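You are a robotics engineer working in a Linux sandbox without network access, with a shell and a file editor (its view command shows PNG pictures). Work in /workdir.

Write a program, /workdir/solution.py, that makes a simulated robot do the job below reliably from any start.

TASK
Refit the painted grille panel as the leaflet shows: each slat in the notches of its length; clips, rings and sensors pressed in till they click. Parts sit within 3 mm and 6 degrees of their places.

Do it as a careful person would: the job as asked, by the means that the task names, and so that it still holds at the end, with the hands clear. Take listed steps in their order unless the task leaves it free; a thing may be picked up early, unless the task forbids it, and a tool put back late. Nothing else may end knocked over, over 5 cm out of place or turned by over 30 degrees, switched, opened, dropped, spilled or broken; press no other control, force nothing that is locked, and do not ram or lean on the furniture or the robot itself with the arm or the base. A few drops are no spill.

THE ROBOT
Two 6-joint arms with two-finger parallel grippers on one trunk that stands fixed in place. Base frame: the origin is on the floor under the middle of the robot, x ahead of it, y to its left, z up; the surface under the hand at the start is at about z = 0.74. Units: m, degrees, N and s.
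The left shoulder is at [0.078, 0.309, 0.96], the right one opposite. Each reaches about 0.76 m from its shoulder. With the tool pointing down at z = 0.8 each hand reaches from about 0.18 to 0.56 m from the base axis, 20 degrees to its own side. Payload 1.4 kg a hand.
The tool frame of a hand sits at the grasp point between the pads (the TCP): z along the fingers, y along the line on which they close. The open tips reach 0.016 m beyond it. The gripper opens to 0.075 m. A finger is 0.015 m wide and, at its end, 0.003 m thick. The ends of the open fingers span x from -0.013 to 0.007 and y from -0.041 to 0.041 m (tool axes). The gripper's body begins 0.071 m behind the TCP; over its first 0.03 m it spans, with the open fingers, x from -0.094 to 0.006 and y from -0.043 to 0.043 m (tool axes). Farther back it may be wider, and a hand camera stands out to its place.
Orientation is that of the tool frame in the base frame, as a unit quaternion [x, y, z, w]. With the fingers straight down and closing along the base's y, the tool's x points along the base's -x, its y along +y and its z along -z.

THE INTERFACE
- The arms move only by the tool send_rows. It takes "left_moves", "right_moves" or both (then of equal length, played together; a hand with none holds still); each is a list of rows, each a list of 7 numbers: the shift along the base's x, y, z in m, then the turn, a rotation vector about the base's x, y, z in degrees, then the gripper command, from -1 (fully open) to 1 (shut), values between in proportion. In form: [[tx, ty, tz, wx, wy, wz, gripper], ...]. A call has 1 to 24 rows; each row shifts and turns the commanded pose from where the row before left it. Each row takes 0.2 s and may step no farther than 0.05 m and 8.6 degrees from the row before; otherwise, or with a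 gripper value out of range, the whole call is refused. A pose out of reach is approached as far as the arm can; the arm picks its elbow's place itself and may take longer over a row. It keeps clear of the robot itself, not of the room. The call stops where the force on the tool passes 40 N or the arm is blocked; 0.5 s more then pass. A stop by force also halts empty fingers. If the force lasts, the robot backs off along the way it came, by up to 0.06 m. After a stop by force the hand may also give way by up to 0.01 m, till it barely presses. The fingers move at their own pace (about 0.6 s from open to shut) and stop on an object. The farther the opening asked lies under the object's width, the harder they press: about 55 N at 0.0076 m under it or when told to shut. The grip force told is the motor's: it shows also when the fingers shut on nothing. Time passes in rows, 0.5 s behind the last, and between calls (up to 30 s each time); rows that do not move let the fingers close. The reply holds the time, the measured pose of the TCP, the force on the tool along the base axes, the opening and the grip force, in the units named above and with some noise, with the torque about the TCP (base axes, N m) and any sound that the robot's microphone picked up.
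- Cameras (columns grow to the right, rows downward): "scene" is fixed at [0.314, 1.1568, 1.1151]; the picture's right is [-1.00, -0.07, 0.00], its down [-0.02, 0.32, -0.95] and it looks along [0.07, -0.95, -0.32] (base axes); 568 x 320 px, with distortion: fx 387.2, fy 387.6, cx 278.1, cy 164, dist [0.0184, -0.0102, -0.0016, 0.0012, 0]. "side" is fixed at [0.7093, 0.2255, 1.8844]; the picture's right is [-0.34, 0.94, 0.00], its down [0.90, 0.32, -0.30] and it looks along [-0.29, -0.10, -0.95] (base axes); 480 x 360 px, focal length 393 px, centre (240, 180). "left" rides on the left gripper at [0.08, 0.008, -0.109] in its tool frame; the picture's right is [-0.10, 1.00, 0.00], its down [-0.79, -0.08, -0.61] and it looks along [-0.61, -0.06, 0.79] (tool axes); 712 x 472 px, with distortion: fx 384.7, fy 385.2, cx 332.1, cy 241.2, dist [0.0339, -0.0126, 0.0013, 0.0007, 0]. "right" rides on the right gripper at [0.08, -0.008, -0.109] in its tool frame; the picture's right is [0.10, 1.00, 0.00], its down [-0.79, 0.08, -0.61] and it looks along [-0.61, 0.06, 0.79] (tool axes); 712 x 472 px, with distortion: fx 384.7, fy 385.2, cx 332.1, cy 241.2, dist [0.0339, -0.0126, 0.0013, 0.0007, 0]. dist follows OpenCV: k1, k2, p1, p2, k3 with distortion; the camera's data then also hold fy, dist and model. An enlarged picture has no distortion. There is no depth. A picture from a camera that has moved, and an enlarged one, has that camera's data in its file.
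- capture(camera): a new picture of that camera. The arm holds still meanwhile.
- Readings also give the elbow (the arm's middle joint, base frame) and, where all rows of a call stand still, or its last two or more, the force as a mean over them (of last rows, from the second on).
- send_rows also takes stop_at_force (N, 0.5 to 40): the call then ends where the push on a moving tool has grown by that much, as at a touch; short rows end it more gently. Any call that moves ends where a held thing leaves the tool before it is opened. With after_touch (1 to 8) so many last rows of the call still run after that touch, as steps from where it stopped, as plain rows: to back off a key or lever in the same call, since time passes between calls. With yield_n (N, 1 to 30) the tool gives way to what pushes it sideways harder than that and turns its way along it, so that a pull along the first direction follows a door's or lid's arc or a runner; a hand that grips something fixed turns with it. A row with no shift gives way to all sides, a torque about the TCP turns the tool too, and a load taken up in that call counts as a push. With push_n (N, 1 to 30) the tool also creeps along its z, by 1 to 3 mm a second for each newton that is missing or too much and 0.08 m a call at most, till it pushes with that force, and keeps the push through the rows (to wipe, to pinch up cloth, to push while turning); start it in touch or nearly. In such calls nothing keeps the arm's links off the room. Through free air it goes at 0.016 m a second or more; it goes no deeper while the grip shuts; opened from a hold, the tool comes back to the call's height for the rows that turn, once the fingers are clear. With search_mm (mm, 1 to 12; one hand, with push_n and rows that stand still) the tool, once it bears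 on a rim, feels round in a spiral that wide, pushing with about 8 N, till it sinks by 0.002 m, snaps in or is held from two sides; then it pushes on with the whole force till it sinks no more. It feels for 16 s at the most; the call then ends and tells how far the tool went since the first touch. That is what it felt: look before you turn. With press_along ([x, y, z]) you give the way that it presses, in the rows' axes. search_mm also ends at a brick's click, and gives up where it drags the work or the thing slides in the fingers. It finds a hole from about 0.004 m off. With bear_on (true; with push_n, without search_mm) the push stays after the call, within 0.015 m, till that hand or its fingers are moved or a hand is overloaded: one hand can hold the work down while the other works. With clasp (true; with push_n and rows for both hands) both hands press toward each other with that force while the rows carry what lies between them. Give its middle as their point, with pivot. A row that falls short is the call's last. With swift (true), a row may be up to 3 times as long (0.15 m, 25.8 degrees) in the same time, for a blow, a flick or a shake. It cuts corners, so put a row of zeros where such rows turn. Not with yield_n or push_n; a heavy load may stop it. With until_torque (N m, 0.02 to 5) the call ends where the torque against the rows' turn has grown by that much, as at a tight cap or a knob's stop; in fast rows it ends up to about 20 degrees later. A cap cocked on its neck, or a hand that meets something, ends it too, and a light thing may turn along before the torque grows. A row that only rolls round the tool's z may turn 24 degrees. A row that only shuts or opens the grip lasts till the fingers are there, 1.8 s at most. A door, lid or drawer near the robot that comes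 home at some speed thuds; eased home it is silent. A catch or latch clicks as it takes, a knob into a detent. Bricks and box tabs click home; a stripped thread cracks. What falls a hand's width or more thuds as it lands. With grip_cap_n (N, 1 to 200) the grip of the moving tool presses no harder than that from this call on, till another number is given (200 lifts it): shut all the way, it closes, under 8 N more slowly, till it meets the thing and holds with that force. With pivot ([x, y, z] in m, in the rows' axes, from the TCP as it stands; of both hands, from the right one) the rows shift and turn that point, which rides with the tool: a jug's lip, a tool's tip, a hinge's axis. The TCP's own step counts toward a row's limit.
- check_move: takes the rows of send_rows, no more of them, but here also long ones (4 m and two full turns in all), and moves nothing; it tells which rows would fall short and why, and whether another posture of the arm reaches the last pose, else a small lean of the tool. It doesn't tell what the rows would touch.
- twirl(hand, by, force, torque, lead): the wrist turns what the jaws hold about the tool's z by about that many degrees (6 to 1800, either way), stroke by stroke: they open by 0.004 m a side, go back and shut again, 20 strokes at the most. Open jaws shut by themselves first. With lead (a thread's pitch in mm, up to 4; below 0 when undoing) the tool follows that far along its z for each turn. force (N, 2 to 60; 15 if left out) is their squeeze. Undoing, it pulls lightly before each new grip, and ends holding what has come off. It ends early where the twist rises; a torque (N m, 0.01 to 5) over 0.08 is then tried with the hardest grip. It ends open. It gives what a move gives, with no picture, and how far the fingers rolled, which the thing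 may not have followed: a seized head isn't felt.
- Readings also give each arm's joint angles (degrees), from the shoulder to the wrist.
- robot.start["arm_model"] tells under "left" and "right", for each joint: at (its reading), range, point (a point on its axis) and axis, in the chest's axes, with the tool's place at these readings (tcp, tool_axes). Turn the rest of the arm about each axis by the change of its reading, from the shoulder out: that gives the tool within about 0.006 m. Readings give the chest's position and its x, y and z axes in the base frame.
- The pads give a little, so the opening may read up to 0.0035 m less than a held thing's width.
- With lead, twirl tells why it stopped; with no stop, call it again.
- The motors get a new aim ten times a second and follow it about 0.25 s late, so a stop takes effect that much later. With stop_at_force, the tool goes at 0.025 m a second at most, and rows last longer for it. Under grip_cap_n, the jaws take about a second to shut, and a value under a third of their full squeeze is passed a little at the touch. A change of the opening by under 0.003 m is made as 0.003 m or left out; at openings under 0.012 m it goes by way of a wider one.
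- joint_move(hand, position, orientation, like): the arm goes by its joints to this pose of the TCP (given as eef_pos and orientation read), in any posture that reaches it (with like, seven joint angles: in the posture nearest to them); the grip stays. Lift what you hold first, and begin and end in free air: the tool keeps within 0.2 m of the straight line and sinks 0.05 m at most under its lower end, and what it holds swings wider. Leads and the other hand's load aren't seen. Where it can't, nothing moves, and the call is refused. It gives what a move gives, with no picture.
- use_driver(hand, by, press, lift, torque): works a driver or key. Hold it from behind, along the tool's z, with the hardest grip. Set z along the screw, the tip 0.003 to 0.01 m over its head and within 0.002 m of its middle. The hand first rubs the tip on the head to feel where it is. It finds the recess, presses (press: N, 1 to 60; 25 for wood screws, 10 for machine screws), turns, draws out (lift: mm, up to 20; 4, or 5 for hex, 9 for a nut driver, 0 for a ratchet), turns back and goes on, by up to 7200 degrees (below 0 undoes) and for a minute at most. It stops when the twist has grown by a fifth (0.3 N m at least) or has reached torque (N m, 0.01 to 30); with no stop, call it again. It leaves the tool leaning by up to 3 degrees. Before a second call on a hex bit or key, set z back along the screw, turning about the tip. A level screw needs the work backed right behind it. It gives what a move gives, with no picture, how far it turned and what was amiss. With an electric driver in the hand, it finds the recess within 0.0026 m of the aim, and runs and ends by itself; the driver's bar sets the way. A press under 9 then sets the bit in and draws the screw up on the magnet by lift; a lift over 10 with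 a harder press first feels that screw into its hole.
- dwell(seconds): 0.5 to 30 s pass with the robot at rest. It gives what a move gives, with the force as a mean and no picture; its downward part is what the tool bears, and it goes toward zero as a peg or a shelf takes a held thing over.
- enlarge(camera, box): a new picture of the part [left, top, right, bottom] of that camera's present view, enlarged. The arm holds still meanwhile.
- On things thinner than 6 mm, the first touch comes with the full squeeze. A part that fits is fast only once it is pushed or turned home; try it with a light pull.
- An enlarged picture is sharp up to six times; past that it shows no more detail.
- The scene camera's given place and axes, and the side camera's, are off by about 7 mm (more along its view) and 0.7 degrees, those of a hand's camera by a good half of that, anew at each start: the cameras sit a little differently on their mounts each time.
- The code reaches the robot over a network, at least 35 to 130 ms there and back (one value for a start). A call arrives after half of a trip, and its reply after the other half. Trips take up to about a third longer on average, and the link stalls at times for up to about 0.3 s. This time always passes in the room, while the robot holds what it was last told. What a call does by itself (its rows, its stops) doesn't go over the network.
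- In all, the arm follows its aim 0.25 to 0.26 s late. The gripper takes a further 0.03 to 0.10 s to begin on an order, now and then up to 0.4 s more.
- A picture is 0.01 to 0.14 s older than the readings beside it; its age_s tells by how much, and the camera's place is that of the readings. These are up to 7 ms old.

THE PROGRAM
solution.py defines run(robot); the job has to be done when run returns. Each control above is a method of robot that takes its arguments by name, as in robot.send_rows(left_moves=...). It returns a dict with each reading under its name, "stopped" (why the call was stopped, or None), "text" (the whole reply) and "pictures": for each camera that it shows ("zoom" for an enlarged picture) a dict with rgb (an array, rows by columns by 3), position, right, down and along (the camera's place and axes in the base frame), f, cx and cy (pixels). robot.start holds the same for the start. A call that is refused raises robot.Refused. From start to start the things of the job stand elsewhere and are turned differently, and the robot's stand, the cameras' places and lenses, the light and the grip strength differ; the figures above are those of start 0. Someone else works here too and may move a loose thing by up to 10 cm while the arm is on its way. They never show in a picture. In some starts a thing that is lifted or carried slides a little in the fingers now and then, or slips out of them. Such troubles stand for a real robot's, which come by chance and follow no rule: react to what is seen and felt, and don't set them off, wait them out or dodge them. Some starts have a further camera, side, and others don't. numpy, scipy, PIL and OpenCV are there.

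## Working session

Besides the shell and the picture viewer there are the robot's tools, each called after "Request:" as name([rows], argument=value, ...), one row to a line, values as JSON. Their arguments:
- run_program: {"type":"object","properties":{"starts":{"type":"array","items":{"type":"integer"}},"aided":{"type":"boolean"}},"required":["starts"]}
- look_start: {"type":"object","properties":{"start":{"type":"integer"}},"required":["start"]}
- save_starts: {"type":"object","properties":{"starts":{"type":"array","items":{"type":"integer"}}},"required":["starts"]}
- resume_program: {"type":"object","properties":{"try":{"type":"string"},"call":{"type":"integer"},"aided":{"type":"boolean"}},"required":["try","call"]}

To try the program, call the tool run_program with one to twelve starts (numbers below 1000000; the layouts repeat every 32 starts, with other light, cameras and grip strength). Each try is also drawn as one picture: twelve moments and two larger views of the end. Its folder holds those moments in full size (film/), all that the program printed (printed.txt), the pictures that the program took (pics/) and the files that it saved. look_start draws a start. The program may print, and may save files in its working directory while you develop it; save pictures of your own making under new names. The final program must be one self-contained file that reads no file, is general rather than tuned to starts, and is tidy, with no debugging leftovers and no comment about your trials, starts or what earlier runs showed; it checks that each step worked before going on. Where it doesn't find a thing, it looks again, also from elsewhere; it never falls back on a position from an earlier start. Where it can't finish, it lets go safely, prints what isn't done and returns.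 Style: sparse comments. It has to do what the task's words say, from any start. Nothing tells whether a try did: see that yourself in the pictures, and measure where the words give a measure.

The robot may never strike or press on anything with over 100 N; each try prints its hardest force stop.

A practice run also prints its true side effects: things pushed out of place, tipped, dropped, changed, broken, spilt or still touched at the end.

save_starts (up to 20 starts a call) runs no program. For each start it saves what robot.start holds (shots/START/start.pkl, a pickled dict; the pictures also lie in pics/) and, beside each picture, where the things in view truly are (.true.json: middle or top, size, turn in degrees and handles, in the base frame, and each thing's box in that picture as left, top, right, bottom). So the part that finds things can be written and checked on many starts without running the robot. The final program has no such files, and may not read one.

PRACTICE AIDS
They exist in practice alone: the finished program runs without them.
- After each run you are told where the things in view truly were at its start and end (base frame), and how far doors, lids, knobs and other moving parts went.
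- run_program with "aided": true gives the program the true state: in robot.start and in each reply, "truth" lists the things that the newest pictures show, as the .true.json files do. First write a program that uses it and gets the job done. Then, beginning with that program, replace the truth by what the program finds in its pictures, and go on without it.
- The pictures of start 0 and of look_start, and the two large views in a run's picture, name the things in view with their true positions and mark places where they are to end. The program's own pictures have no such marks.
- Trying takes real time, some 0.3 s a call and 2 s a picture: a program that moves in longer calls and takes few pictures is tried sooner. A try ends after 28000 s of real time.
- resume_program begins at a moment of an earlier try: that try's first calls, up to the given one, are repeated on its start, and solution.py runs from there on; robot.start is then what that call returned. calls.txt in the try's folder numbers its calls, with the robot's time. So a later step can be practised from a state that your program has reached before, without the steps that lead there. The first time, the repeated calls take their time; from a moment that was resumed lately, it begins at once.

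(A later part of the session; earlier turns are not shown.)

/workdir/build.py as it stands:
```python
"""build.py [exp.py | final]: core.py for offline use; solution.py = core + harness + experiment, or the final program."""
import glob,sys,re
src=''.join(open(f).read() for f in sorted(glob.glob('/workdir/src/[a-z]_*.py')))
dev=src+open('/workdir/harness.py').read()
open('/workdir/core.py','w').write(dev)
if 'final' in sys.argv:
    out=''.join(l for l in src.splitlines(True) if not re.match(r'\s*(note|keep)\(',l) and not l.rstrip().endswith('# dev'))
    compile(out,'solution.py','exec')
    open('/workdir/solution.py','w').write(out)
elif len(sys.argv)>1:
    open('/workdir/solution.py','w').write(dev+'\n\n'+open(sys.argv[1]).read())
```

Request:
run_program(starts=[160,161,162,163,164,165,168,170,171,172,173,175])

```text
start 160: the program ran to its end; ended at 1046 s after 600 calls; force stops 0; side effects: none; picture: runs/022_start160/film.png
truly, at the start (base frame, m): shortest slat middle [0.324, 0.035, 0.751], turned -92.0 degrees; short slat middle [0.247, 0.34, 0.751], turned -87.0 degrees; long slat middle [0.273, 0.088, 0.751], turned -82.0 degrees; longest slat middle [0.33, 0.337, 0.751], turned -95.0 degrees; side trim middle [0.306, 0.647, 0.748], turned -94.0 degrees; fog light middle [0.526, 0.501, 0.757], turned 80.0 degrees; side trim middle [0.367, -0.111, 0.748], turned -84.0 degrees; fog light middle [0.533, -0.104, 0.757], turned 120.0 degrees; fog light ring middle [0.369, 0.512, 0.747], turned 160.0 degrees; fog light ring middle [0.558, -0.294, 0.747], turned -130.0 degrees; parking sensor middle [0.444, 0.494, 0.753], turned 25.0 degrees; parking sensor middle [0.601, 0.463, 0.753], turned 101.0 degrees; push clip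 middle [0.443, -0.295, 0.749], turned 96.0 degrees; push clip middle [0.607, 0.116, 0.749], turned 87.0 degrees; push clip middle [0.379, -0.156, 0.749], turned -11.0 degrees; push clip middle [0.341, -0.211, 0.749], turned 81.0 degrees
truly, at the end (base frame, m): shortest slat middle [0.441, 0.201, 0.771], turned -90.0 degrees; short slat middle [0.467, 0.201, 0.771], turned 91.0 degrees; long slat middle [0.493, 0.202, 0.771], turned -90.0 degrees; longest slat middle [0.519, 0.202, 0.771], turned 90.0 degrees; side trim middle [0.479, 0.311, 0.778], turned -75.0 degrees; fog light middle [0.5, 0.382, 0.771], turned 21.0 degrees; side trim middle [0.481, 0.091, 0.778], turned -103.0 degrees; fog light middle [0.504, 0.021, 0.771], turned 151.0 degrees; fog light ring middle [0.5, 0.382, 0.777], turned -180.0 degrees; fog light ring middle [0.504, 0.02, 0.777], turned -99.0 degrees; parking sensor middle [0.438, 0.035, 0.767], turned 47.0 degrees; parking sensor middle [0.434, 0.366, 0.767], turned 83.0 degrees; push clip middle [0.424, 0.105, 0.776], turned 63.0 degrees; push clip middle [0.535, 0.326, 0.776], turned -158.0 degrees; push clip middle [0.422, 0.296, 0.776], turned 111.0 degrees; push clip middle [0.538, 0.077, 0.776], turned -178.0 degrees
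Trying again: a push clip lies askew in the fingers.
Trying again: a push clip was put back.
Trying again: a push clip isn't where it was.

start 161: the program ran to its end; ended at 991 s after 563 calls; force stops 0; side effects: none; picture: runs/022_start161/film.png
truly, at the start (base frame, m): shortest slat middle [0.357, -0.069, 0.751], turned -94.0 degrees; short slat middle [0.313, 0.195, 0.751], turned -90.0 degrees; long slat middle [0.314, -0.07, 0.751], turned -86.0 degrees; longest slat middle [0.381, 0.199, 0.751], turned 80.0 degrees; side trim middle [0.454, 0.422, 0.748], turned 161.0 degrees; fog light middle [0.691, 0.403, 0.757], turned 78.0 degrees; side trim middle [0.463, -0.209, 0.748], turned -80.0 degrees; fog light middle [0.646, -0.118, 0.757], turned 179.0 degrees; fog light ring middle [0.533, 0.587, 0.747], turned 144.0 degrees; fog light ring middle [0.443, -0.417, 0.747], turned 172.0 degrees; parking sensor middle [0.621, 0.483, 0.753], turned -68.0 degrees; parking sensor middle [0.389, 0.496, 0.753], turned 68.0 degrees; push clip middle [0.398, -0.12, 0.749], turned -114.0 degrees; push clip middle [0.643, -0.171, 0.749], turned -174.0 degrees; push clip middle [0.557, -0.361, 0.749], turned -149.0 degrees; push clip middle [0.345, -0.258, 0.749], turned -147.0 degrees
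truly, at the end (base frame, m): shortest slat middle [0.491, 0.101, 0.771], turned -89.0 degrees; short slat middle [0.517, 0.101, 0.771], turned -89.0 degrees; long slat middle [0.543, 0.101, 0.771], turned -90.0 degrees; longest slat middle [0.569, 0.102, 0.771], turned 90.0 degrees; side trim middle [0.529, 0.21, 0.778], turned 104.0 degrees; fog light middle [0.55, 0.282, 0.771], turned 72.0 degrees; side trim middle [0.531, -0.009, 0.778], turned -104.0 degrees; fog light middle [0.553, -0.08, 0.771], turned 178.0 degrees; fog light ring middle [0.55, 0.282, 0.777], turned 125.0 degrees; fog light ring middle [0.553, -0.08, 0.777], turned -166.0 degrees; parking sensor middle [0.487, -0.066, 0.767], turned -78.0 degrees; parking sensor middle [0.484, 0.266, 0.767], turned 69.0 degrees; push clip middle [0.473, 0.005, 0.776], turned -154.0 degrees; push clip middle [0.588, -0.023, 0.776], turned 149.0 degrees; push clip middle [0.586, 0.225, 0.776], turned 179.0 degrees; push clip middle [0.472, 0.196, 0.776], turned -170.0 degrees

start 162: the program ran to its end; ended at 1014 s after 598 calls; force stops 0; side effects: none; picture: runs/022_start162/film.png
truly, at the start (base frame, m): shortest slat middle [0.315, 0.131, 0.751], turned -88.0 degrees; short slat middle [0.258, 0.38, 0.751], turned -101.0 degrees; long slat middle [0.276, 0.022, 0.751], turned -85.0 degrees; longest slat middle [0.35, 0.383, 0.751], turned -87.0 degrees; side trim middle [0.376, 0.609, 0.748], turned 4.0 degrees; fog light middle [0.574, 0.525, 0.757], turned 93.0 degrees; side trim middle [0.577, -0.249, 0.748], turned -70.0 degrees; fog light middle [0.617, 0.31, 0.757], turned 142.0 degrees; fog light ring middle [0.484, 0.575, 0.747], turned -165.0 degrees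; fog light ring middle [0.67, 0.021, 0.747], turned -93.0 degrees; parking sensor middle [0.539, 0.721, 0.753], turned -67.0 degrees; parking sensor middle [0.454, 0.663, 0.753], turned -72.0 degrees; push clip middle [0.377, 0.041, 0.749], turned -160.0 degrees; push clip middle [0.594, 0.045, 0.749], turned -137.0 degrees; push clip middle [0.368, 0.11, 0.749], turned 178.0 degrees; push clip middle [0.688, -0.107, 0.749], turned -15.0 degrees
truly, at the end (base frame, m): shortest slat middle [0.441, 0.248, 0.771], turned 90.0 degrees; short slat middle [0.467, 0.248, 0.771], turned -89.0 degrees; long slat middle [0.493, 0.248, 0.771], turned 90.0 degrees; longest slat middle [0.519, 0.249, 0.771], turned -89.0 degrees; side trim middle [0.479, 0.359, 0.778], turned -75.0 degrees; fog light middle [0.503, 0.068, 0.771], turned 90.0 degrees; side trim middle [0.481, 0.139, 0.778], turned -104.0 degrees; fog light middle [0.5, 0.429, 0.771], turned 153.0 degrees; fog light ring middle [0.5, 0.43, 0.777], turned -2.0 degrees; fog light ring middle [0.503, 0.068, 0.777], turned -122.0 degrees; parking sensor middle [0.437, 0.083, 0.767], turned -103.0 degrees; parking sensor middle [0.434, 0.415, 0.767], turned -151.0 degrees; push clip middle [0.422, 0.344, 0.776], turned 173.0 degrees; push clip middle [0.536, 0.374, 0.776], turned 160.0 degrees; push clip middle [0.538, 0.125, 0.776], turned -169.0 degrees; push clip middle [0.424, 0.153, 0.776], turned 170.0 degrees
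Trying again: a fog light slipped out of the fingers.

start 163: the program ran to its end; ended at 931 s after 551 calls; force stops 0; side effects: none; picture: runs/022_start163/film.png
truly, at the start (base frame, m): shortest slat middle [0.358, -0.236, 0.751], turned 172.0 degrees; short slat middle [0.248, 0.105, 0.751], turned -84.0 degrees; long slat middle [0.351, 0.088, 0.751], turned -83.0 degrees; longest slat middle [0.357, 0.377, 0.751], turned 13.0 degrees; side trim middle [0.647, 0.514, 0.748], turned 119.0 degrees; fog light middle [0.617, 0.293, 0.757], turned 179.0 degrees; side trim middle [0.704, -0.275, 0.748], turned 43.0 degrees; fog light middle [0.613, 0.054, 0.757], turned -176.0 degrees; fog light ring middle [0.734, 0.392, 0.747], turned -111.0 degrees; fog light ring middle [0.569, -0.223, 0.747], turned -94.0 degrees; parking sensor middle [0.418, 0.469, 0.753], turned 91.0 degrees; parking sensor middle [0.351, 0.484, 0.753], turned -21.0 degrees; push clip middle [0.564, -0.412, 0.749], turned -106.0 degrees; push clip middle [0.266, -0.301, 0.749], turned -164.0 degrees; push clip middle [0.369, -0.084, 0.749], turned -151.0 degrees; push clip middle [0.307, -0.342, 0.749], turned 159.0 degrees
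truly, at the end (base frame, m): shortest slat middle [0.441, 0.098, 0.771], turned -89.0 degrees; short slat middle [0.467, 0.099, 0.771], turned -90.0 degrees; long slat middle [0.492, 0.1, 0.771], turned -89.0 degrees; longest slat middle [0.519, 0.1, 0.771], turned -89.0 degrees; side trim middle [0.479, 0.21, 0.778], turned 105.0 degrees; fog light middle [0.499, 0.28, 0.771], turned -176.0 degrees; side trim middle [0.481, -0.011, 0.778], turned 76.0 degrees; fog light middle [0.504, -0.082, 0.771], turned 145.0 degrees; fog light ring middle [0.5, 0.28, 0.777], turned -107.0 degrees; fog light ring middle [0.504, -0.082, 0.777], turned -86.0 degrees; parking sensor middle [0.438, -0.067, 0.767], turned -58.0 degrees; parking sensor middle [0.434, 0.265, 0.767], turned -21.0 degrees; push clip middle [0.424, 0.003, 0.776], turned -168.0 degrees; push clip middle [0.422, 0.194, 0.776], turned 167.0 degrees; push clip middle [0.535, 0.224, 0.776], turned 170.0 degrees; push clip middle [0.538, -0.024, 0.776], turned 180.0 degrees
Trying again: a push clip can't be reached as planned.

start 164: the program ran to its end; ended at 1220 s after 681 calls; force stops 0; side effects: none; picture: runs/022_start164/film.png
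truly, at the start (base frame, m): shortest slat middle [0.291, -0.039, 0.751], turned -82.0 degrees; short slat middle [0.212, 0.177, 0.751], turned -84.0 degrees; long slat middle [0.224, -0.106, 0.751], turned -96.0 degrees; longest slat middle [0.29, 0.205, 0.751], turned -88.0 degrees; side trim middle [0.261, 0.43, 0.748], turned -78.0 degrees; fog light middle [0.386, 0.493, 0.757], turned 114.0 degrees; side trim middle [0.342, -0.198, 0.748], turned 95.0 degrees; fog light middle [0.667, -0.177, 0.757], turned 71.0 degrees; fog light ring middle [0.507, 0.427, 0.747], turned -150.0 degrees; fog light ring middle [0.534, -0.21, 0.747], turned 68.0 degrees; parking sensor middle [0.419, 0.393, 0.753], turned 117.0 degrees; parking sensor middle [0.319, 0.528, 0.753], turned 89.0 degrees; push clip middle [0.512, -0.367, 0.749], turned 132.0 degrees; push clip middle [0.232, -0.25, 0.749], turned -59.0 degrees; push clip middle [0.545, -0.051, 0.749], turned 102.0 degrees; push clip middle [0.342, -0.338, 0.749], turned -93.0 degrees
truly, at the end (base frame, m): shortest slat middle [0.392, 0.098, 0.771], turned -90.0 degrees; short slat middle [0.417, 0.098, 0.771], turned -89.0 degrees; long slat middle [0.444, 0.099, 0.771], turned -90.0 degrees; longest slat middle [0.47, 0.099, 0.771], turned -90.0 degrees; side trim middle [0.43, 0.209, 0.778], turned -76.0 degrees; fog light middle [0.451, 0.281, 0.771], turned 114.0 degrees; side trim middle [0.432, -0.011, 0.778], turned 77.0 degrees; fog light middle [0.453, -0.081, 0.771], turned 70.0 degrees; fog light ring middle [0.451, 0.28, 0.777], turned 160.0 degrees; fog light ring middle [0.454, -0.082, 0.777], turned 11.0 degrees; parking sensor middle [0.385, 0.265, 0.767], turned 118.0 degrees; parking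 sensor middle [0.387, -0.067, 0.767], turned 138.0 degrees; push clip middle [0.488, -0.024, 0.776], turned 159.0 degrees; push clip middle [0.486, 0.224, 0.776], turned -170.0 degrees; push clip middle [0.372, 0.195, 0.776], turned 179.0 degrees; push clip middle [0.374, 0.003, 0.776], turned 166.0 degrees
Trying again: a side trim isn't in its seat.

start 165: the program ran to its end; ended at 959 s after 577 calls; force stops 0; side effects: none; picture: runs/022_start165/film.png
truly, at the start (base frame, m): shortest slat middle [0.285, -0.04, 0.751], turned -90.0 degrees; short slat middle [0.213, 0.2, 0.751], turned -91.0 degrees; long slat middle [0.223, -0.035, 0.751], turned -78.0 degrees; longest slat middle [0.275, 0.234, 0.751], turned 88.0 degrees; side trim middle [0.377, 0.599, 0.748], turned -108.0 degrees; fog light middle [0.249, 0.498, 0.757], turned -114.0 degrees; side trim middle [0.326, -0.148, 0.748], turned -180.0 degrees; fog light middle [0.366, -0.409, 0.757], turned 160.0 degrees; fog light ring middle [0.439, 0.405, 0.747], turned 41.0 degrees; fog light ring middle [0.644, -0.298, 0.747], turned -72.0 degrees; parking sensor middle [0.492, 0.504, 0.753], turned -136.0 degrees; parking sensor middle [0.571, 0.398, 0.753], turned -12.0 degrees; push clip middle [0.458, -0.216, 0.749], turned -54.0 degrees; push clip middle [0.287, -0.306, 0.749], turned -9.0 degrees; push clip middle [0.567, -0.178, 0.749], turned -123.0 degrees; push clip middle [0.577, -0.045, 0.749], turned 41.0 degrees
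truly, at the end (base frame, m): shortest slat middle [0.392, 0.101, 0.771], turned -90.0 degrees; short slat middle [0.418, 0.101, 0.771], turned -90.0 degrees; long slat middle [0.443, 0.1, 0.771], turned -90.0 degrees; longest slat middle [0.469, 0.102, 0.771], turned 90.0 degrees; fog light middle [0.452, 0.281, 0.771], turned -114.0 degrees; side trim middle [0.432, -0.009, 0.778], turned 76.0 degrees; fog light middle [0.454, -0.08, 0.771], turned 159.0 degrees; fog light ring middle [0.451, 0.282, 0.777], turned 41.0 degrees; fog light ring middle [0.454, -0.08, 0.777], turned -71.0 degrees; parking sensor middle [0.385, 0.266, 0.767], turned -136.0 degrees; parking sensor middle [0.388, -0.066, 0.767], turned 78.0 degrees; push clip middle [0.488, -0.023, 0.776], turned -171.0 degrees; push clip middle [0.374, 0.004, 0.776], turned 149.0 degrees; clip block middle [0.415, -0.29, 0.748], turned -90.0 degrees
Trying again: a parking sensor can't be put in place with this hold.
Trying again: a parking sensor was put back.

start 168: the program ran to its end; ended at 982 s after 636 calls; force stops 0; side effects: none; picture: runs/022_start168/film.png
truly, at the start (base frame, m): shortest slat middle [0.414, 0.015, 0.751], turned -90.0 degrees; short slat middle [0.328, 0.308, 0.751], turned -87.0 degrees; long slat middle [0.32, 0.02, 0.751], turned -84.0 degrees; longest slat middle [0.384, 0.307, 0.751], turned -100.0 degrees; side trim middle [0.488, 0.505, 0.748], turned -92.0 degrees; fog light middle [0.361, 0.553, 0.757], turned 60.0 degrees; side trim middle [0.369, -0.114, 0.748], turned 0.0 degrees; fog light middle [0.674, -0.163, 0.757], turned 96.0 degrees; fog light ring middle [0.755, 0.365, 0.747], turned -133.0 degrees; fog light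 ring middle [0.346, -0.303, 0.747], turned -161.0 degrees; parking sensor middle [0.64, 0.489, 0.753], turned -52.0 degrees; parking sensor middle [0.491, 0.665, 0.753], turned -165.0 degrees; push clip middle [0.533, -0.176, 0.749], turned 131.0 degrees; push clip middle [0.425, -0.323, 0.749], turned 71.0 degrees; push clip middle [0.525, -0.289, 0.749], turned 91.0 degrees; push clip middle [0.647, 0.019, 0.749], turned -161.0 degrees
truly, at the end (base frame, m): shortest slat middle [0.492, 0.151, 0.771], turned -90.0 degrees; short slat middle [0.518, 0.151, 0.771], turned 91.0 degrees; long slat middle [0.543, 0.151, 0.771], turned -90.0 degrees; longest slat middle [0.569, 0.151, 0.771], turned 90.0 degrees; side trim middle [0.531, 0.261, 0.778], turned -76.0 degrees; fog light middle [0.552, 0.331, 0.771], turned 121.0 degrees; side trim middle [0.532, 0.041, 0.778], turned 77.0 degrees; fog light middle [0.554, -0.03, 0.771], turned 84.0 degrees; fog light ring middle [0.552, 0.332, 0.777], turned 60.0 degrees; fog light ring middle [0.554, -0.03, 0.777], turned -146.0 degrees; parking sensor middle [0.487, -0.016, 0.767], turned -59.0 degrees; parking sensor middle [0.486, 0.316, 0.767], turned 176.0 degrees; push clip middle [0.473, 0.246, 0.776], turned 169.0 degrees; push clip middle [0.588, 0.026, 0.776], turned 149.0 degrees; push clip middle [0.474, 0.054, 0.776], turned 179.0 degrees; push clip middle [0.587, 0.275, 0.776], turned -172.0 degrees
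Trying again: a fog light ring can't be reached as planned.
Trying again: a fog light ring was put back.

start 170: the program ran to its end; ended at 1047 s after 656 calls; force stops 0; side effects: none; picture: runs/022_start170/film.png
truly, at the start (base frame, m): shortest slat middle [0.381, -0.033, 0.751], turned -92.0 degrees; short slat middle [0.353, 0.282, 0.751], turned 87.0 degrees; long slat middle [0.301, 0.096, 0.751], turned -85.0 degrees; longest slat middle [0.385, 0.29, 0.751], turned -90.0 degrees; side trim middle [0.642, 0.574, 0.748], turned 15.0 degrees; fog light middle [0.426, 0.512, 0.757], turned 118.0 degrees; side trim middle [0.327, -0.224, 0.748], turned 19.0 degrees; fog light middle [0.731, -0.205, 0.757], turned -156.0 degrees; fog light ring middle [0.543, 0.582, 0.747], turned -95.0 degrees; fog light ring middle [0.555, -0.334, 0.747], turned -70.0 degrees; parking sensor middle [0.422, 0.154, 0.753], turned 95.0 degrees; parking sensor middle [0.652, 0.334, 0.753], turned 61.0 degrees; push clip middle [0.425, 0.09, 0.749], turned -99.0 degrees; push clip middle [0.65, 0.057, 0.749], turned -130.0 degrees; push clip middle [0.396, -0.211, 0.749], turned 162.0 degrees; push clip middle [0.491, -0.159, 0.749], turned -123.0 degrees
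truly, at the end (base frame, m): shortest slat middle [0.491, 0.15, 0.771], turned -89.0 degrees; short slat middle [0.517, 0.15, 0.771], turned -89.0 degrees; long slat middle [0.543, 0.151, 0.771], turned -89.0 degrees; longest slat middle [0.569, 0.15, 0.771], turned -89.0 degrees; side trim middle [0.529, 0.26, 0.778], turned -75.0 degrees; fog light middle [0.549, 0.331, 0.771], turned -132.0 degrees; side trim middle [0.531, 0.04, 0.778], turned 77.0 degrees; fog light middle [0.554, -0.031, 0.771], turned -153.0 degrees; fog light ring middle [0.55, 0.331, 0.777], turned -123.0 degrees; fog light ring middle [0.554, -0.031, 0.777], turned -1.0 degrees; parking sensor middle [0.484, 0.315, 0.767], turned 96.0 degrees; parking sensor middle [0.488, -0.017, 0.767], turned 61.0 degrees; push clip middle [0.588, 0.026, 0.776], turned -168.0 degrees; push clip middle [0.585, 0.275, 0.776], turned -164.0 degrees; push clip middle [0.472, 0.245, 0.776], turned -138.0 degrees; push clip middle [0.474, 0.054, 0.776], turned 170.0 degrees
Trying again: a push clip was put back.

start 171: the program ran to its end; ended at 1011 s after 563 calls; force stops 0; side effects: none; picture: runs/022_start171/film.png
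truly, at the start (base frame, m): shortest slat middle [0.316, -0.019, 0.751], turned -99.0 degrees; short slat middle [0.275, 0.22, 0.751], turned -81.0 degrees; long slat middle [0.262, -0.028, 0.751], turned -84.0 degrees; longest slat middle [0.346, 0.288, 0.751], turned -88.0 degrees; side trim middle [0.669, 0.459, 0.748], turned -3.0 degrees; fog light middle [0.349, 0.472, 0.757], turned 179.0 degrees; side trim middle [0.391, -0.196, 0.748], turned -75.0 degrees; fog light middle [0.617, 0.123, 0.757], turned 81.0 degrees; fog light ring middle [0.549, 0.537, 0.747], turned 97.0 degrees; fog light ring middle [0.412, -0.397, 0.747], turned 6.0 degrees; parking sensor middle [0.454, 0.417, 0.753], turned -174.0 degrees; parking sensor middle [0.47, 0.508, 0.753], turned 135.0 degrees; push clip middle [0.51, -0.206, 0.749], turned 78.0 degrees; push clip middle [0.267, -0.176, 0.749], turned -96.0 degrees; push clip middle [0.321, -0.303, 0.749], turned -166.0 degrees; push clip middle [0.595, -0.003, 0.749], turned 22.0 degrees
truly, at the end (base frame, m): shortest slat middle [0.44, 0.1, 0.771], turned -89.0 degrees; short slat middle [0.467, 0.101, 0.771], turned -89.0 degrees; long slat middle [0.492, 0.101, 0.771], turned -89.0 degrees; longest slat middle [0.519, 0.1, 0.771], turned 91.0 degrees; side trim middle [0.478, 0.21, 0.778], turned -75.0 degrees; fog light middle [0.5, 0.281, 0.771], turned 179.0 degrees; side trim middle [0.48, -0.01, 0.778], turned -104.0 degrees; fog light middle [0.503, -0.081, 0.771], turned 42.0 degrees; fog light ring middle [0.5, 0.281, 0.777], turned -145.0 degrees; fog light ring middle [0.503, -0.081, 0.777], turned 116.0 degrees; parking sensor middle [0.434, 0.266, 0.767], turned -173.0 degrees; parking sensor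 middle [0.437, -0.066, 0.767], turned -86.0 degrees; push clip middle [0.538, -0.024, 0.776], turned -80.0 degrees; push clip middle [0.422, 0.195, 0.776], turned 169.0 degrees; push clip middle [0.423, 0.004, 0.776], turned -165.0 degrees; push clip middle [0.536, 0.225, 0.776], turned 177.0 degrees
Trying again: a push clip can't be reached as planned.
Trying again: a push clip can't be reached as planned.

start 172: the program ran to its end; ended at 958 s after 562 calls; force stops 0; side effects: none; picture: runs/022_start172/film.png
truly, at the start (base frame, m): shortest slat middle [0.267, 0.184, 0.751], turned 94.0 degrees; short slat middle [0.225, 0.445, 0.751], turned -91.0 degrees; long slat middle [0.213, 0.076, 0.751], turned -94.0 degrees; longest slat middle [0.32, 0.326, 0.751], turned 93.0 degrees; side trim middle [0.281, 0.654, 0.748], turned 37.0 degrees; fog light middle [0.372, 0.544, 0.757], turned -87.0 degrees; side trim middle [0.25, -0.145, 0.748], turned -10.0 degrees; fog light middle [0.292, -0.007, 0.757], turned 88.0 degrees; fog light ring middle [0.433, 0.711, 0.747], turned 147.0 degrees; fog light ring middle [0.43, -0.049, 0.747], turned 95.0 degrees; parking sensor middle [0.27, 0.347, 0.753], turned -120.0 degrees; parking sensor middle [0.555, 0.544, 0.753], turned -122.0 degrees; push clip middle [0.573, -0.138, 0.749], turned -173.0 degrees; push clip middle [0.484, -0.234, 0.749], turned -172.0 degrees; push clip middle [0.564, 0.111, 0.749], turned -31.0 degrees; push clip middle [0.341, -0.077, 0.749], turned -79.0 degrees
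truly, at the end (base frame, m): shortest slat middle [0.391, 0.249, 0.771], turned -90.0 degrees; short slat middle [0.418, 0.249, 0.771], turned 90.0 degrees; long slat middle [0.443, 0.249, 0.771], turned 90.0 degrees; longest slat middle [0.469, 0.251, 0.771], turned 90.0 degrees; side trim middle [0.431, 0.139, 0.778], turned -104.0 degrees; fog light middle [0.451, 0.431, 0.771], turned -85.0 degrees; side trim middle [0.43, 0.36, 0.778], turned 105.0 degrees; fog light middle [0.453, 0.069, 0.771], turned 138.0 degrees; fog light ring middle [0.453, 0.069, 0.777], turned 128.0 degrees; fog light ring middle [0.451, 0.431, 0.777], turned 115.0 degrees; parking sensor middle [0.385, 0.416, 0.767], turned -119.0 degrees; parking sensor middle [0.387, 0.084, 0.767], turned -143.0 degrees; push clip middle [0.488, 0.126, 0.776], turned 166.0 degrees; push clip middle [0.487, 0.374, 0.776], turned 169.0 degrees; push clip middle [0.373, 0.345, 0.776], turned 137.0 degrees; push clip middle [0.374, 0.154, 0.776], turned -142.0 degrees

start 173: the program ran to its end; ended at 1038 s after 612 calls; force stops 0; side effects: none; picture: runs/022_start173/film.png
truly, at the start (base frame, m): shortest slat middle [0.252, 0.043, 0.751], turned -92.0 degrees; short slat middle [0.217, 0.272, 0.751], turned -95.0 degrees; long slat middle [0.189, 0.03, 0.751], turned -87.0 degrees; longest slat middle [0.538, 0.246, 0.751], turned 80.0 degrees; side trim middle [0.399, 0.564, 0.748], turned 13.0 degrees; fog light middle [0.172, 0.552, 0.757], turned 56.0 degrees; side trim middle [0.321, -0.167, 0.748], turned -70.0 degrees; fog light middle [0.567, -0.139, 0.757], turned 4.0 degrees; fog light ring middle [0.49, 0.444, 0.747], turned -42.0 degrees; fog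 light ring middle [0.338, -0.312, 0.747], turned -130.0 degrees; parking sensor middle [0.264, 0.412, 0.753], turned 18.0 degrees; parking sensor middle [0.244, 0.558, 0.753], turned 122.0 degrees; push clip middle [0.503, -0.048, 0.749], turned -105.0 degrees; push clip middle [0.463, -0.355, 0.749], turned 159.0 degrees; push clip middle [0.539, -0.206, 0.749], turned 126.0 degrees; push clip middle [0.428, -0.297, 0.749], turned 161.0 degrees
truly, at the end (base frame, m): shortest slat middle [0.342, 0.151, 0.771], turned -90.0 degrees; short slat middle [0.368, 0.15, 0.771], turned -90.0 degrees; long slat middle [0.394, 0.15, 0.771], turned -90.0 degrees; longest slat middle [0.42, 0.151, 0.771], turned -90.0 degrees; side trim middle [0.381, 0.261, 0.778], turned -76.0 degrees; fog light middle [0.403, 0.331, 0.771], turned 93.0 degrees; side trim middle [0.381, 0.041, 0.778], turned -104.0 degrees; fog light middle [0.403, -0.031, 0.771], turned 3.0 degrees; fog light ring middle [0.402, 0.331, 0.777], turned -42.0 degrees; fog light ring middle [0.403, -0.031, 0.777], turned -133.0 degrees; parking sensor middle [0.337, -0.016, 0.767], turned 19.0 degrees; parking sensor middle [0.336, 0.316, 0.767], turned 124.0 degrees; push clip middle [0.324, 0.054, 0.776], turned -150.0 degrees; push clip middle [0.438, 0.026, 0.776], turned 164.0 degrees; push clip middle [0.324, 0.246, 0.776], turned -160.0 degrees; push clip middle [0.438, 0.275, 0.776], turned -159.0 degrees
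Trying again: a fog light slipped out of the fingers.

start 175: the program ran to its end; ended at 1039 s after 615 calls; force stops 0; side effects: none; picture: runs/022_start175/film.png
truly, at the start (base frame, m): shortest slat middle [0.346, 0.071, 0.751], turned -83.0 degrees; short slat middle [0.24, 0.304, 0.751], turned -91.0 degrees; long slat middle [0.281, 0.043, 0.751], turned 94.0 degrees; longest slat middle [0.308, 0.347, 0.751], turned -92.0 degrees; side trim middle [0.427, 0.518, 0.748], turned -102.0 degrees; fog light middle [0.707, 0.477, 0.757], turned 160.0 degrees; side trim middle [0.333, -0.278, 0.748], turned -100.0 degrees; fog light middle [0.512, -0.084, 0.757], turned -49.0 degrees; fog light ring middle [0.34, 0.612, 0.747], turned 79.0 degrees; fog light ring middle [0.608, 0.211, 0.747], turned -94.0 degrees; parking sensor middle [0.624, 0.474, 0.753], turned -175.0 degrees; parking sensor middle [0.606, 0.633, 0.753], turned 89.0 degrees; push clip middle [0.322, -0.141, 0.749], turned -56.0 degrees; push clip middle [0.628, -0.127, 0.749], turned -168.0 degrees; push clip middle [0.627, -0.047, 0.749], turned -173.0 degrees; push clip middle [0.441, -0.122, 0.749], turned -32.0 degrees
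truly, at the end (base frame, m): shortest slat middle [0.441, 0.201, 0.771], turned -90.0 degrees; short slat middle [0.467, 0.201, 0.771], turned -90.0 degrees; long slat middle [0.494, 0.201, 0.771], turned 90.0 degrees; longest slat middle [0.52, 0.202, 0.771], turned 90.0 degrees; side trim middle [0.48, 0.31, 0.778], turned -76.0 degrees; fog light middle [0.501, 0.381, 0.771], turned 151.0 degrees; side trim middle [0.482, 0.091, 0.778], turned -104.0 degrees; fog light middle [0.503, 0.02, 0.771], turned -18.0 degrees; fog light ring middle [0.501, 0.382, 0.777], turned 81.0 degrees; fog light ring middle [0.503, 0.02, 0.777], turned -87.0 degrees; parking sensor middle [0.435, 0.366, 0.767], turned 174.0 degrees; parking sensor middle [0.437, 0.034, 0.767], turned 57.0 degrees; push clip middle [0.538, 0.077, 0.776], turned -178.0 degrees; push clip middle [0.536, 0.325, 0.776], turned 179.0 degrees; push clip middle [0.422, 0.296, 0.776], turned -179.0 degrees; push clip middle [0.424, 0.104, 0.776], turned 175.0 degrees
Trying again: a longest slat isn't where it was.
Trying again: a longest slat was put back.
```

```bash
cd /workdir && python3 build.py final && python3 unused.py; wc -l solution.py; python3 -m py_compile solution.py && echo ok; grep -n "#" solution.py | head -100
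```

```text
unused ['run']
attrs set()
undefined set()
2439 lines; longest 169 over 140: 19
2439 solution.py
ok
20:# ---------------------------------------------------------------- poses
111:# ---------------------------------------------------------------- shapes (given in mm)
186:# The world's frame is the panel's: origin in the middle of its top face, x away from the robot, y to the left.
328:# A finger in its tool frame, from the tip up: z, x of its back edge, thickness. Its front edge is at x = 6.3.
467:# ---------------------------------------------------------------- pictures and model fitting
767:# ---------------------------------------------------------------- finding things
1078:# ---------------------------------------------------------------- kinematics and its calibration
1205:# ---------------------------------------------------------------- an arm
1342:# ---------------------------------------------------------------- keeping clear of things
1448:# ---------------------------------------------------------------- what is known of the bench
1704:# ---------------------------------------------------------------- choosing how to hold a part
1872:# ---------------------------------------------------------------- taking and putting parts
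1876:# Stages of laying a long part in (mm and degrees): rows, the first end's height, the slant, that end's shifts along and aside, the swing.
1985:                # The pads have caught its plate, so the hand is lower than reckoned.
2265:# ---------------------------------------------------------------- the job
```

```bash
cd /workdir && ls runs | tail -15; ls runs/022_start165; tail -30 runs/022_start165/printed.txt
```

```text
020_start3210
020_start99
021_start3201
022_start160
022_start161
022_start162
022_start163
022_start164
022_start165
022_start168
022_start170
022_start171
022_start172
022_start173
022_start175
calls.pkl
calls.txt
film
film.png
hold125.pkl
hold127.pkl
hold154.pkl
hold156.pkl
hold178.pkl
hold181.pkl
hold204.pkl
hold207.pkl
hold232.pkl
hold235.pkl
hold256.pkl
hold281.pkl
hold284.pkl
hold309.pkl
hold311.pkl
hold323.pkl
hold326.pkl
hold328.pkl
hold353.pkl
hold356.pkl
hold358.pkl
hold374.pkl
hold377.pkl
hold398.pkl
hold400.pkl
hold423.pkl
hold426.pkl
hold449.pkl
hold451.pkl
hold475.pkl
hold477.pkl
hold498.pkl
hold500.pkl
hold528.pkl
hold531.pkl
hold533.pkl
hold555.pkl
hold558.pkl
hold67.pkl
hold69.pkl
hold95.pkl
hold97.pkl
ident113.pkl
ident145.pkl
ident52.pkl
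ident55.pkl
ident87.pkl
log.txt
pics
printed.txt
search547.pkl
seat111.pkl
seat142.pkl
seat170.pkl
seat194.pkl
seat222.pkl
seat265.pkl
seat294.pkl
seat339.pkl
seat386.pkl
seat413.pkl
seat439.pkl
seat459.pkl
seat485.pkl
seat511.pkl
seat570.pkl
seat85.pkl
solution.py
spot117.pkl
spot147.pkl
spot172.pkl
spot197.pkl
spot224.pkl
spot274.pkl
spot302.pkl
spot317.pkl
spot347.pkl
spot366.pkl
spot393.pkl
spot416.pkl
spot441.pkl
spot468.pkl
spot492.pkl
spot518.pkl
spot520.pkl
spot549.pkl
spot59.pkl
spot89.pkl
state111.pkl
state142.pkl
state170.pkl
state194.pkl
state222.pkl
state270.pkl
state299.pkl
state315.pkl
state345.pkl
state362.pkl
state391.pkl
state413.pkl
state439.pkl
state465.pkl
state490.pkl
state50.pkl
state516.pkl
state533.pkl
state539.pkl
state576.pkl
state85.pkl
survey50.pkl
Trying again: a parking sensor can't be put in place with this hold.
Trying again: a parking sensor was put back.
```

View /workdir/runs/022_start165/film.png

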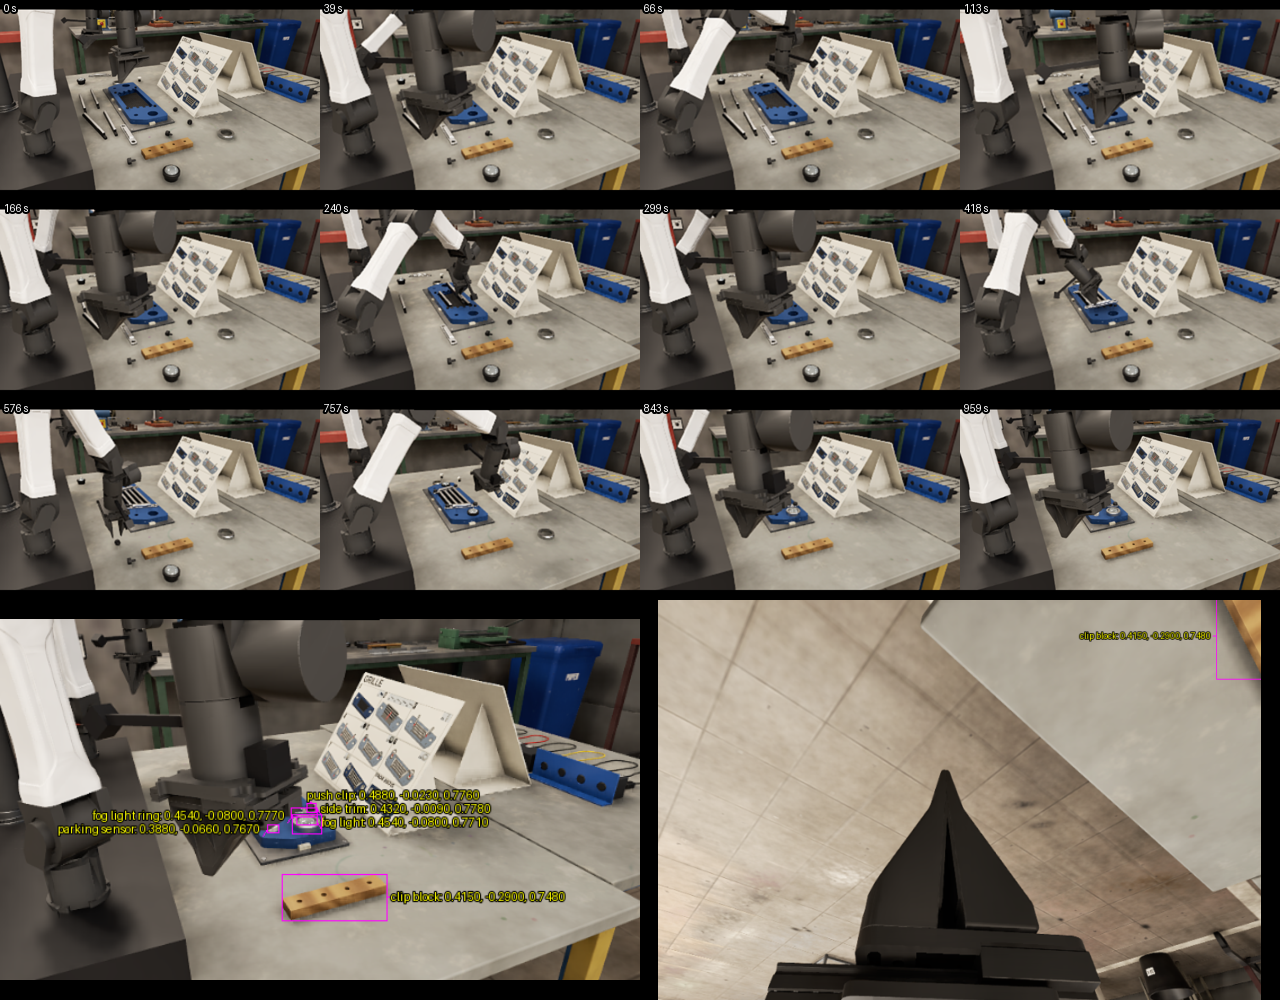

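```bash
cd /workdir && cat runs/022_start165/printed.txt; tail -20 runs/022_start165/log.txt | cut -c1-200; sed -n 2265,2440p solution.py
```

```text
Trying again: a parking sensor can't be put in place with this hold.
Trying again: a parking sensor was put back.
[557 933s] travel left [ -44. -166.   38.] miss [-5.3  1.1 -3.1] [-0.   0.2 -0.4] None
[558 933s] wider 0.61 97 0.95 101
[558 933s] locate left doubt 2.5 score 0.95 101 off [-5.95  3.99  0.24  0.15  0.25  0.15]
[558 933s] hold 0.65 59 [-0.   0.1  0.1 -0.1  0.1  0. ] width 20.1 True
[558 933s] present miss [ 1.2 -3.5 -2.7 -0.4 -0.2 -0.5]
[562 936s]   dip 0 [0. 0.] [-0.2 -0.  17.2  0.1 -0.1  0.3]
[563 939s]     sink 11.0 [-0.5 -1.4 12.   0.1 -0.1  0.2] [-3.6  4.9 -0.6]
[564 941s]     sink 7.5 [-0.6 -0.4  6.9  0.2 -0.1  0.3] [ 1.2 -0.4  0.4]
[565 943s]     sink 4.0 [-1.3 -0.8  4.2  0.2 -0.   0.3] [ 3.5 -2.4 -0.4]
[566 945s]     sink 0.5 [-0.2 -1.2  1.5  0.2 -0.1  0.3] [-2.3  2.8  0.1]
[566 945s] HEIGHT parking sensor 1.5
[568 947s] push left 0.0 (0, 0, 0)
[569 948s] travel left [ -44. -166.   48.] miss [-6.   5.6  0.3] [ 0.4  0.7 -0.1] None
[570 948s] wider 0.65 91 0.95 99
[570 948s] locate left doubt 2.5 score 0.95 99 off [-4.8   5.83  0.03  0.06  0.48  0.3 ]
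[570 948s] SITS parking sensor [(0.97, 57, np.float64(1.7)), (0.95, 57, np.float64(1.8))] 1.0 [True]
[574 952s] heard snap
[574 952s]   pushed [-2.1  1.2 -2.9 -0.2  0.4 -0.2] True [ 2.  -0.9 16.8]
[577 959s] travel left [-235.  369.  208.] miss [-6.5  6.  -0.3] [-0.3  0.3  0.5] None
[577 959s] cpu 54.057849219 rss 322
# ---------------------------------------------------------------- the job

class Job(Hands):
    rechecked = False

    def open_seats(self, kind):
        taken = [part.seat for part in self.parts if part.kind is kind]
        return [k for k in range(len(kind.seats)) if k not in taken]

    def choose(self, parts):
        """The part to fit next: its cost, the part, the number of its seat, the arm and the price of each grip."""
        kind, relief = parts[0].kind, self.relief()
        G, own = grips(kind)
        seats = self.open_seats(kind)
        around = self.relief(parts[0]) if parts[0].astray else relief
        puts = np.array([[puttings(arm, kind, kind.seats[k], G, around)[0] for k in seats] for arm in self.arms])
        takes = np.array([[takings(arm, kind, part.T, G, relief)[0] + own for part in parts] for arm in self.arms])
        costs = (takes[:, :, None] + puts[:, None]).min(3)
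        pairs = list(zip(*linear_sum_assignment(np.minimum(costs.min(0), DETOUR + 1))))
        scores = np.array([part.score for part in parts])
        effort = np.minimum(costs.min(0), DETOUR + 1 + takes.min((0, 2))[:, None]) - 5 * scores[:, None]
        i, j = min(pairs, key=lambda pair: (scores[pair[0]] < SURE, effort[pair]))
        k = costs[:, i, j].argmin()
        return costs[k, i, j], parts[i], seats[j], self.arms[k], puts[k, j]

    def staging(self, part, seat):
        """Where to lay a part down so that it can go on to its seat: the cost, the arm, the place and the price of each grip."""
        kind, relief = part.kind, self.relief(part)
        G, own = grips(kind)
        overturned = kind.round and part.T[2, 2] < -0.5
        rest = kind.rests[-2 if overturned else 0]
        places = self.free_places(part, rest, 6 if not kind.round else 1 if rest[2, 2] > 0.99 else 12)
        if not len(places):
            return np.inf, None, None, None
        puts = [np.minimum(puttings(arm, kind, kind.seats[seat], G, relief)[0], 30 if overturned else np.inf) for arm in self.arms]
        onward = np.min([(takings(arm, kind, places, G, relief, loose=False)[0] + own + put).min(1) for arm, put in zip(self.arms, puts)], 0)
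        best = np.argsort(onward)[:40]
        options = []
        for arm in self.arms:
            costs = takings(arm, kind, part.T, G, self.relief())[0] + own
            prices = np.full((len(best), len(G)), np.inf)
            able = np.isfinite(costs)
            if able.any():
                prices[:, able] = puttings(arm, kind, places[best], G[able], relief, span(24 * overturned, 12))[0]
            totals = (prices + costs).min(1) + 1.5 * onward[best]
            k = totals.argmin()
            options.append((totals[k], arm, places[best[k]], prices[k]))
        return min(options, key=lambda option: option[0])

    def secure(self, part, seat, clicked=False):
        """Makes sure that a part which was put in its seat is home."""
        part.T, part.astray = part.kind.seats[seat], True
        if not part.kind.clicks:
            self.confirm(part)
        elif not clicked and not any(self.push(part, force) for force in (27, 30, 30)):
            raise Gone(part, "doesn't click")
        part.seat = seat
        for arm in self.arms:
            arm.failures.clear()

    def rescue(self, part):
        """Moves a part that no usual grip suits to a free place, and turns it over if it needs that."""
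        costs = [seizings(arm, part, self.relief())[0].min() for arm in self.arms]
        if np.isinf(min(costs)):
            if part.score > 0.5 and self.relief(part).height(part.middle) < TABLE + 9 * MM:
                self.drag(part)
            self.refute(part, "lay where it couldn't be taken")
        arm, other = self.arms if costs[0] < costs[1] else self.arms[::-1]
        overturned = part.T[2, 2] < 0.5 and (part.kind is RING or not part.kind.round)
        self.take(arm, part)
        if overturned:
            self.hand_over(arm, other)
        self.put_back(other if overturned else arm)

    def fit_one(self, family):
        """Takes a part to its seat or, where no one grip will do, to a better place on the table."""
        parts = sorted(self.loose(family), key=lambda part: -part.score - 0.4 * part.astray)
        first = parts[0]
        parts = [first] if first.astray or family is SLATS or first.score < SURE else [part for part in parts if not part.astray]
        if family is SLATS and not (first.astray and self.open_seats(first.kind)):
            self.identify(first, [kind for kind in SLATS if self.open_seats(kind)])
        for seat in self.open_seats(first.kind):
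            if first.kind.apart(first.T, first.kind.seats[seat]) < first.kind.entry / 2 and first.T[2, 2] > 0.5 and not self.rechecked:
                self.rechecked = True
                return self.secure(first, seat)
        cost, part, seat, arm, prices = self.choose(parts)
        if cost > DETOUR:
            detour, other, place, tolls = self.staging(part, seat)
            if detour < cost:
                self.take(other, part, tolls)
                return self.lay_down(other, place)
        if np.isinf(cost):
            return self.rescue(part)
        self.take(arm, part, prices)
        arm.clicked = self.rechecked = False
        (self.feel_in if part.kind.round else self.lay_in)(arm, part.kind.seats[seat])
        self.let_go(arm)
        self.secure(part, seat, arm.clicked)

    def search(self, family, kind, around, unlike):
        """Looks at a place from three sides, and returns the views."""
        views = []
        for _ in range(3):
            views.append(self.view_of(np.r_[around[:2], TABLE] + grid((-0.1, 0.1), (-0.1, 0.1), [0]), 0.33, unlike=unlike + views, steep=True))
        self.take_stock(self.shown(views, family, kind, around))
        return views

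    def shown(self, views, family, kind, around):
        """The loose parts that views show round a place. What was known there before counts for less."""
        for part in self.loose(KINDS):
            part.score *= 0.8 if norm(part.middle[:2] - around[:2]) < 0.1 and (part.kind in family or not part.astray) else 1
        evidence = Evidence(views, around[:2] - 0.18, around[:2] + 0.18, TABLE, self.fixtures())
        found = find_parts(views, evidence, [other for other in FAMILIES if self.lacking(other)], self.fixtures(), family)
        if self.fallen:
            solid = self.fixtures() + [(part.shape, part.T) for part in self.parts if part.kind not in family or part.seat is not None or not part.astray]
            found += find_astray(views, kind, around, [kind.seats[k] for k in self.open_seats(kind)], solid)
        return found

    def find_again(self, family, lost):
        """Looks round where a part was last, over the whole table, round there from elsewhere, and over the panel."""
        kind = next(kind for kind in [lost.kind] + family if self.open_seats(kind))
        views = []
        for around in [lost.middle, None, lost.middle] + self.fallen * [np.array([0, 0.12, 0]), np.array([0, -0.12, 0])]:
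            if around is None:
                self.scan([], family)
            else:
                views = self.search(family, kind, around, views)
            if sum(part.score > 0.5 for part in self.loose(family)) == self.lacking(family):
                break

    def fit_family(self, family):
        lost, missing, self.fallen = None, False, False
        for _ in range(3 * self.lacking(family) + 12):
            try:
                for arm in self.arms:
                    if arm.load is not None:
                        self.put_back(arm)
                if missing or not self.loose(family):
                    self.find_again(family, lost or Part(family[0], np.eye(4)))
                    missing = False
                if not self.loose(family):
                    break
                self.fit_one(family)
            except Trouble as trouble:
                print(f"Trying again: {trouble}.")
                if isinstance(trouble, Gone):
                    self.parts.remove(trouble.part)
                    self.fallen |= trouble.part.lifted
                    doubtful = trouble.part in self.refuted and trouble.part.score < SURE
                    lost, missing = lost if lost and doubtful else trouble.part, True
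            if not self.lacking(family):
                return
        raise Trouble(f"a {family[0].name if len(family) == 1 else 'slat'} can't be found or fitted")

    def leave(self):
        """Lays down whatever is held, and takes both hands clear."""
        for arm in sorted(self.arms, key=lambda arm: arm.side in self.parked):
            with contextlib.suppress(Trouble):
                if arm.load is not None:
                    self.put_back(arm)
            with contextlib.suppress(Trouble):
                self.park(arm)


def run(robot):
    job = Job(robot)
    try:
        job.survey()
        for family in FAMILIES:
            job.fit_family(family)
    except Exception as trouble:
        print(f"Stopped: {trouble}.")
    job.leave()
    undone = [f"{len(job.open_seats(kind))} x {kind.name}" for kind in KINDS if job.open_seats(kind)]
    print("Not fitted: " + ", ".join(undone) + "." if undone else "All parts are fitted.")
```

```bash
cd /workdir && cp solution.py final_023.py && rm -rf src_023 && cp -r src src_023 && head -20 solution.py
```

```text
"""Refits the grille panel: slats, side trims, clips, fog lights, rings and sensors, in the leaflet's order."""
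import contextlib
import copy
import functools
import itertools

import cv2
import numpy as np
from scipy.optimize import linear_sum_assignment
from scipy.spatial import ConvexHull
from scipy.spatial.distance import cdist
from scipy.spatial.transform import Rotation

cv2.setNumThreads(1)
MM = 1e-3
DEG = np.pi / 180
UP = np.array([0.0, 0.0, 1.0])


# ---------------------------------------------------------------- poses
```

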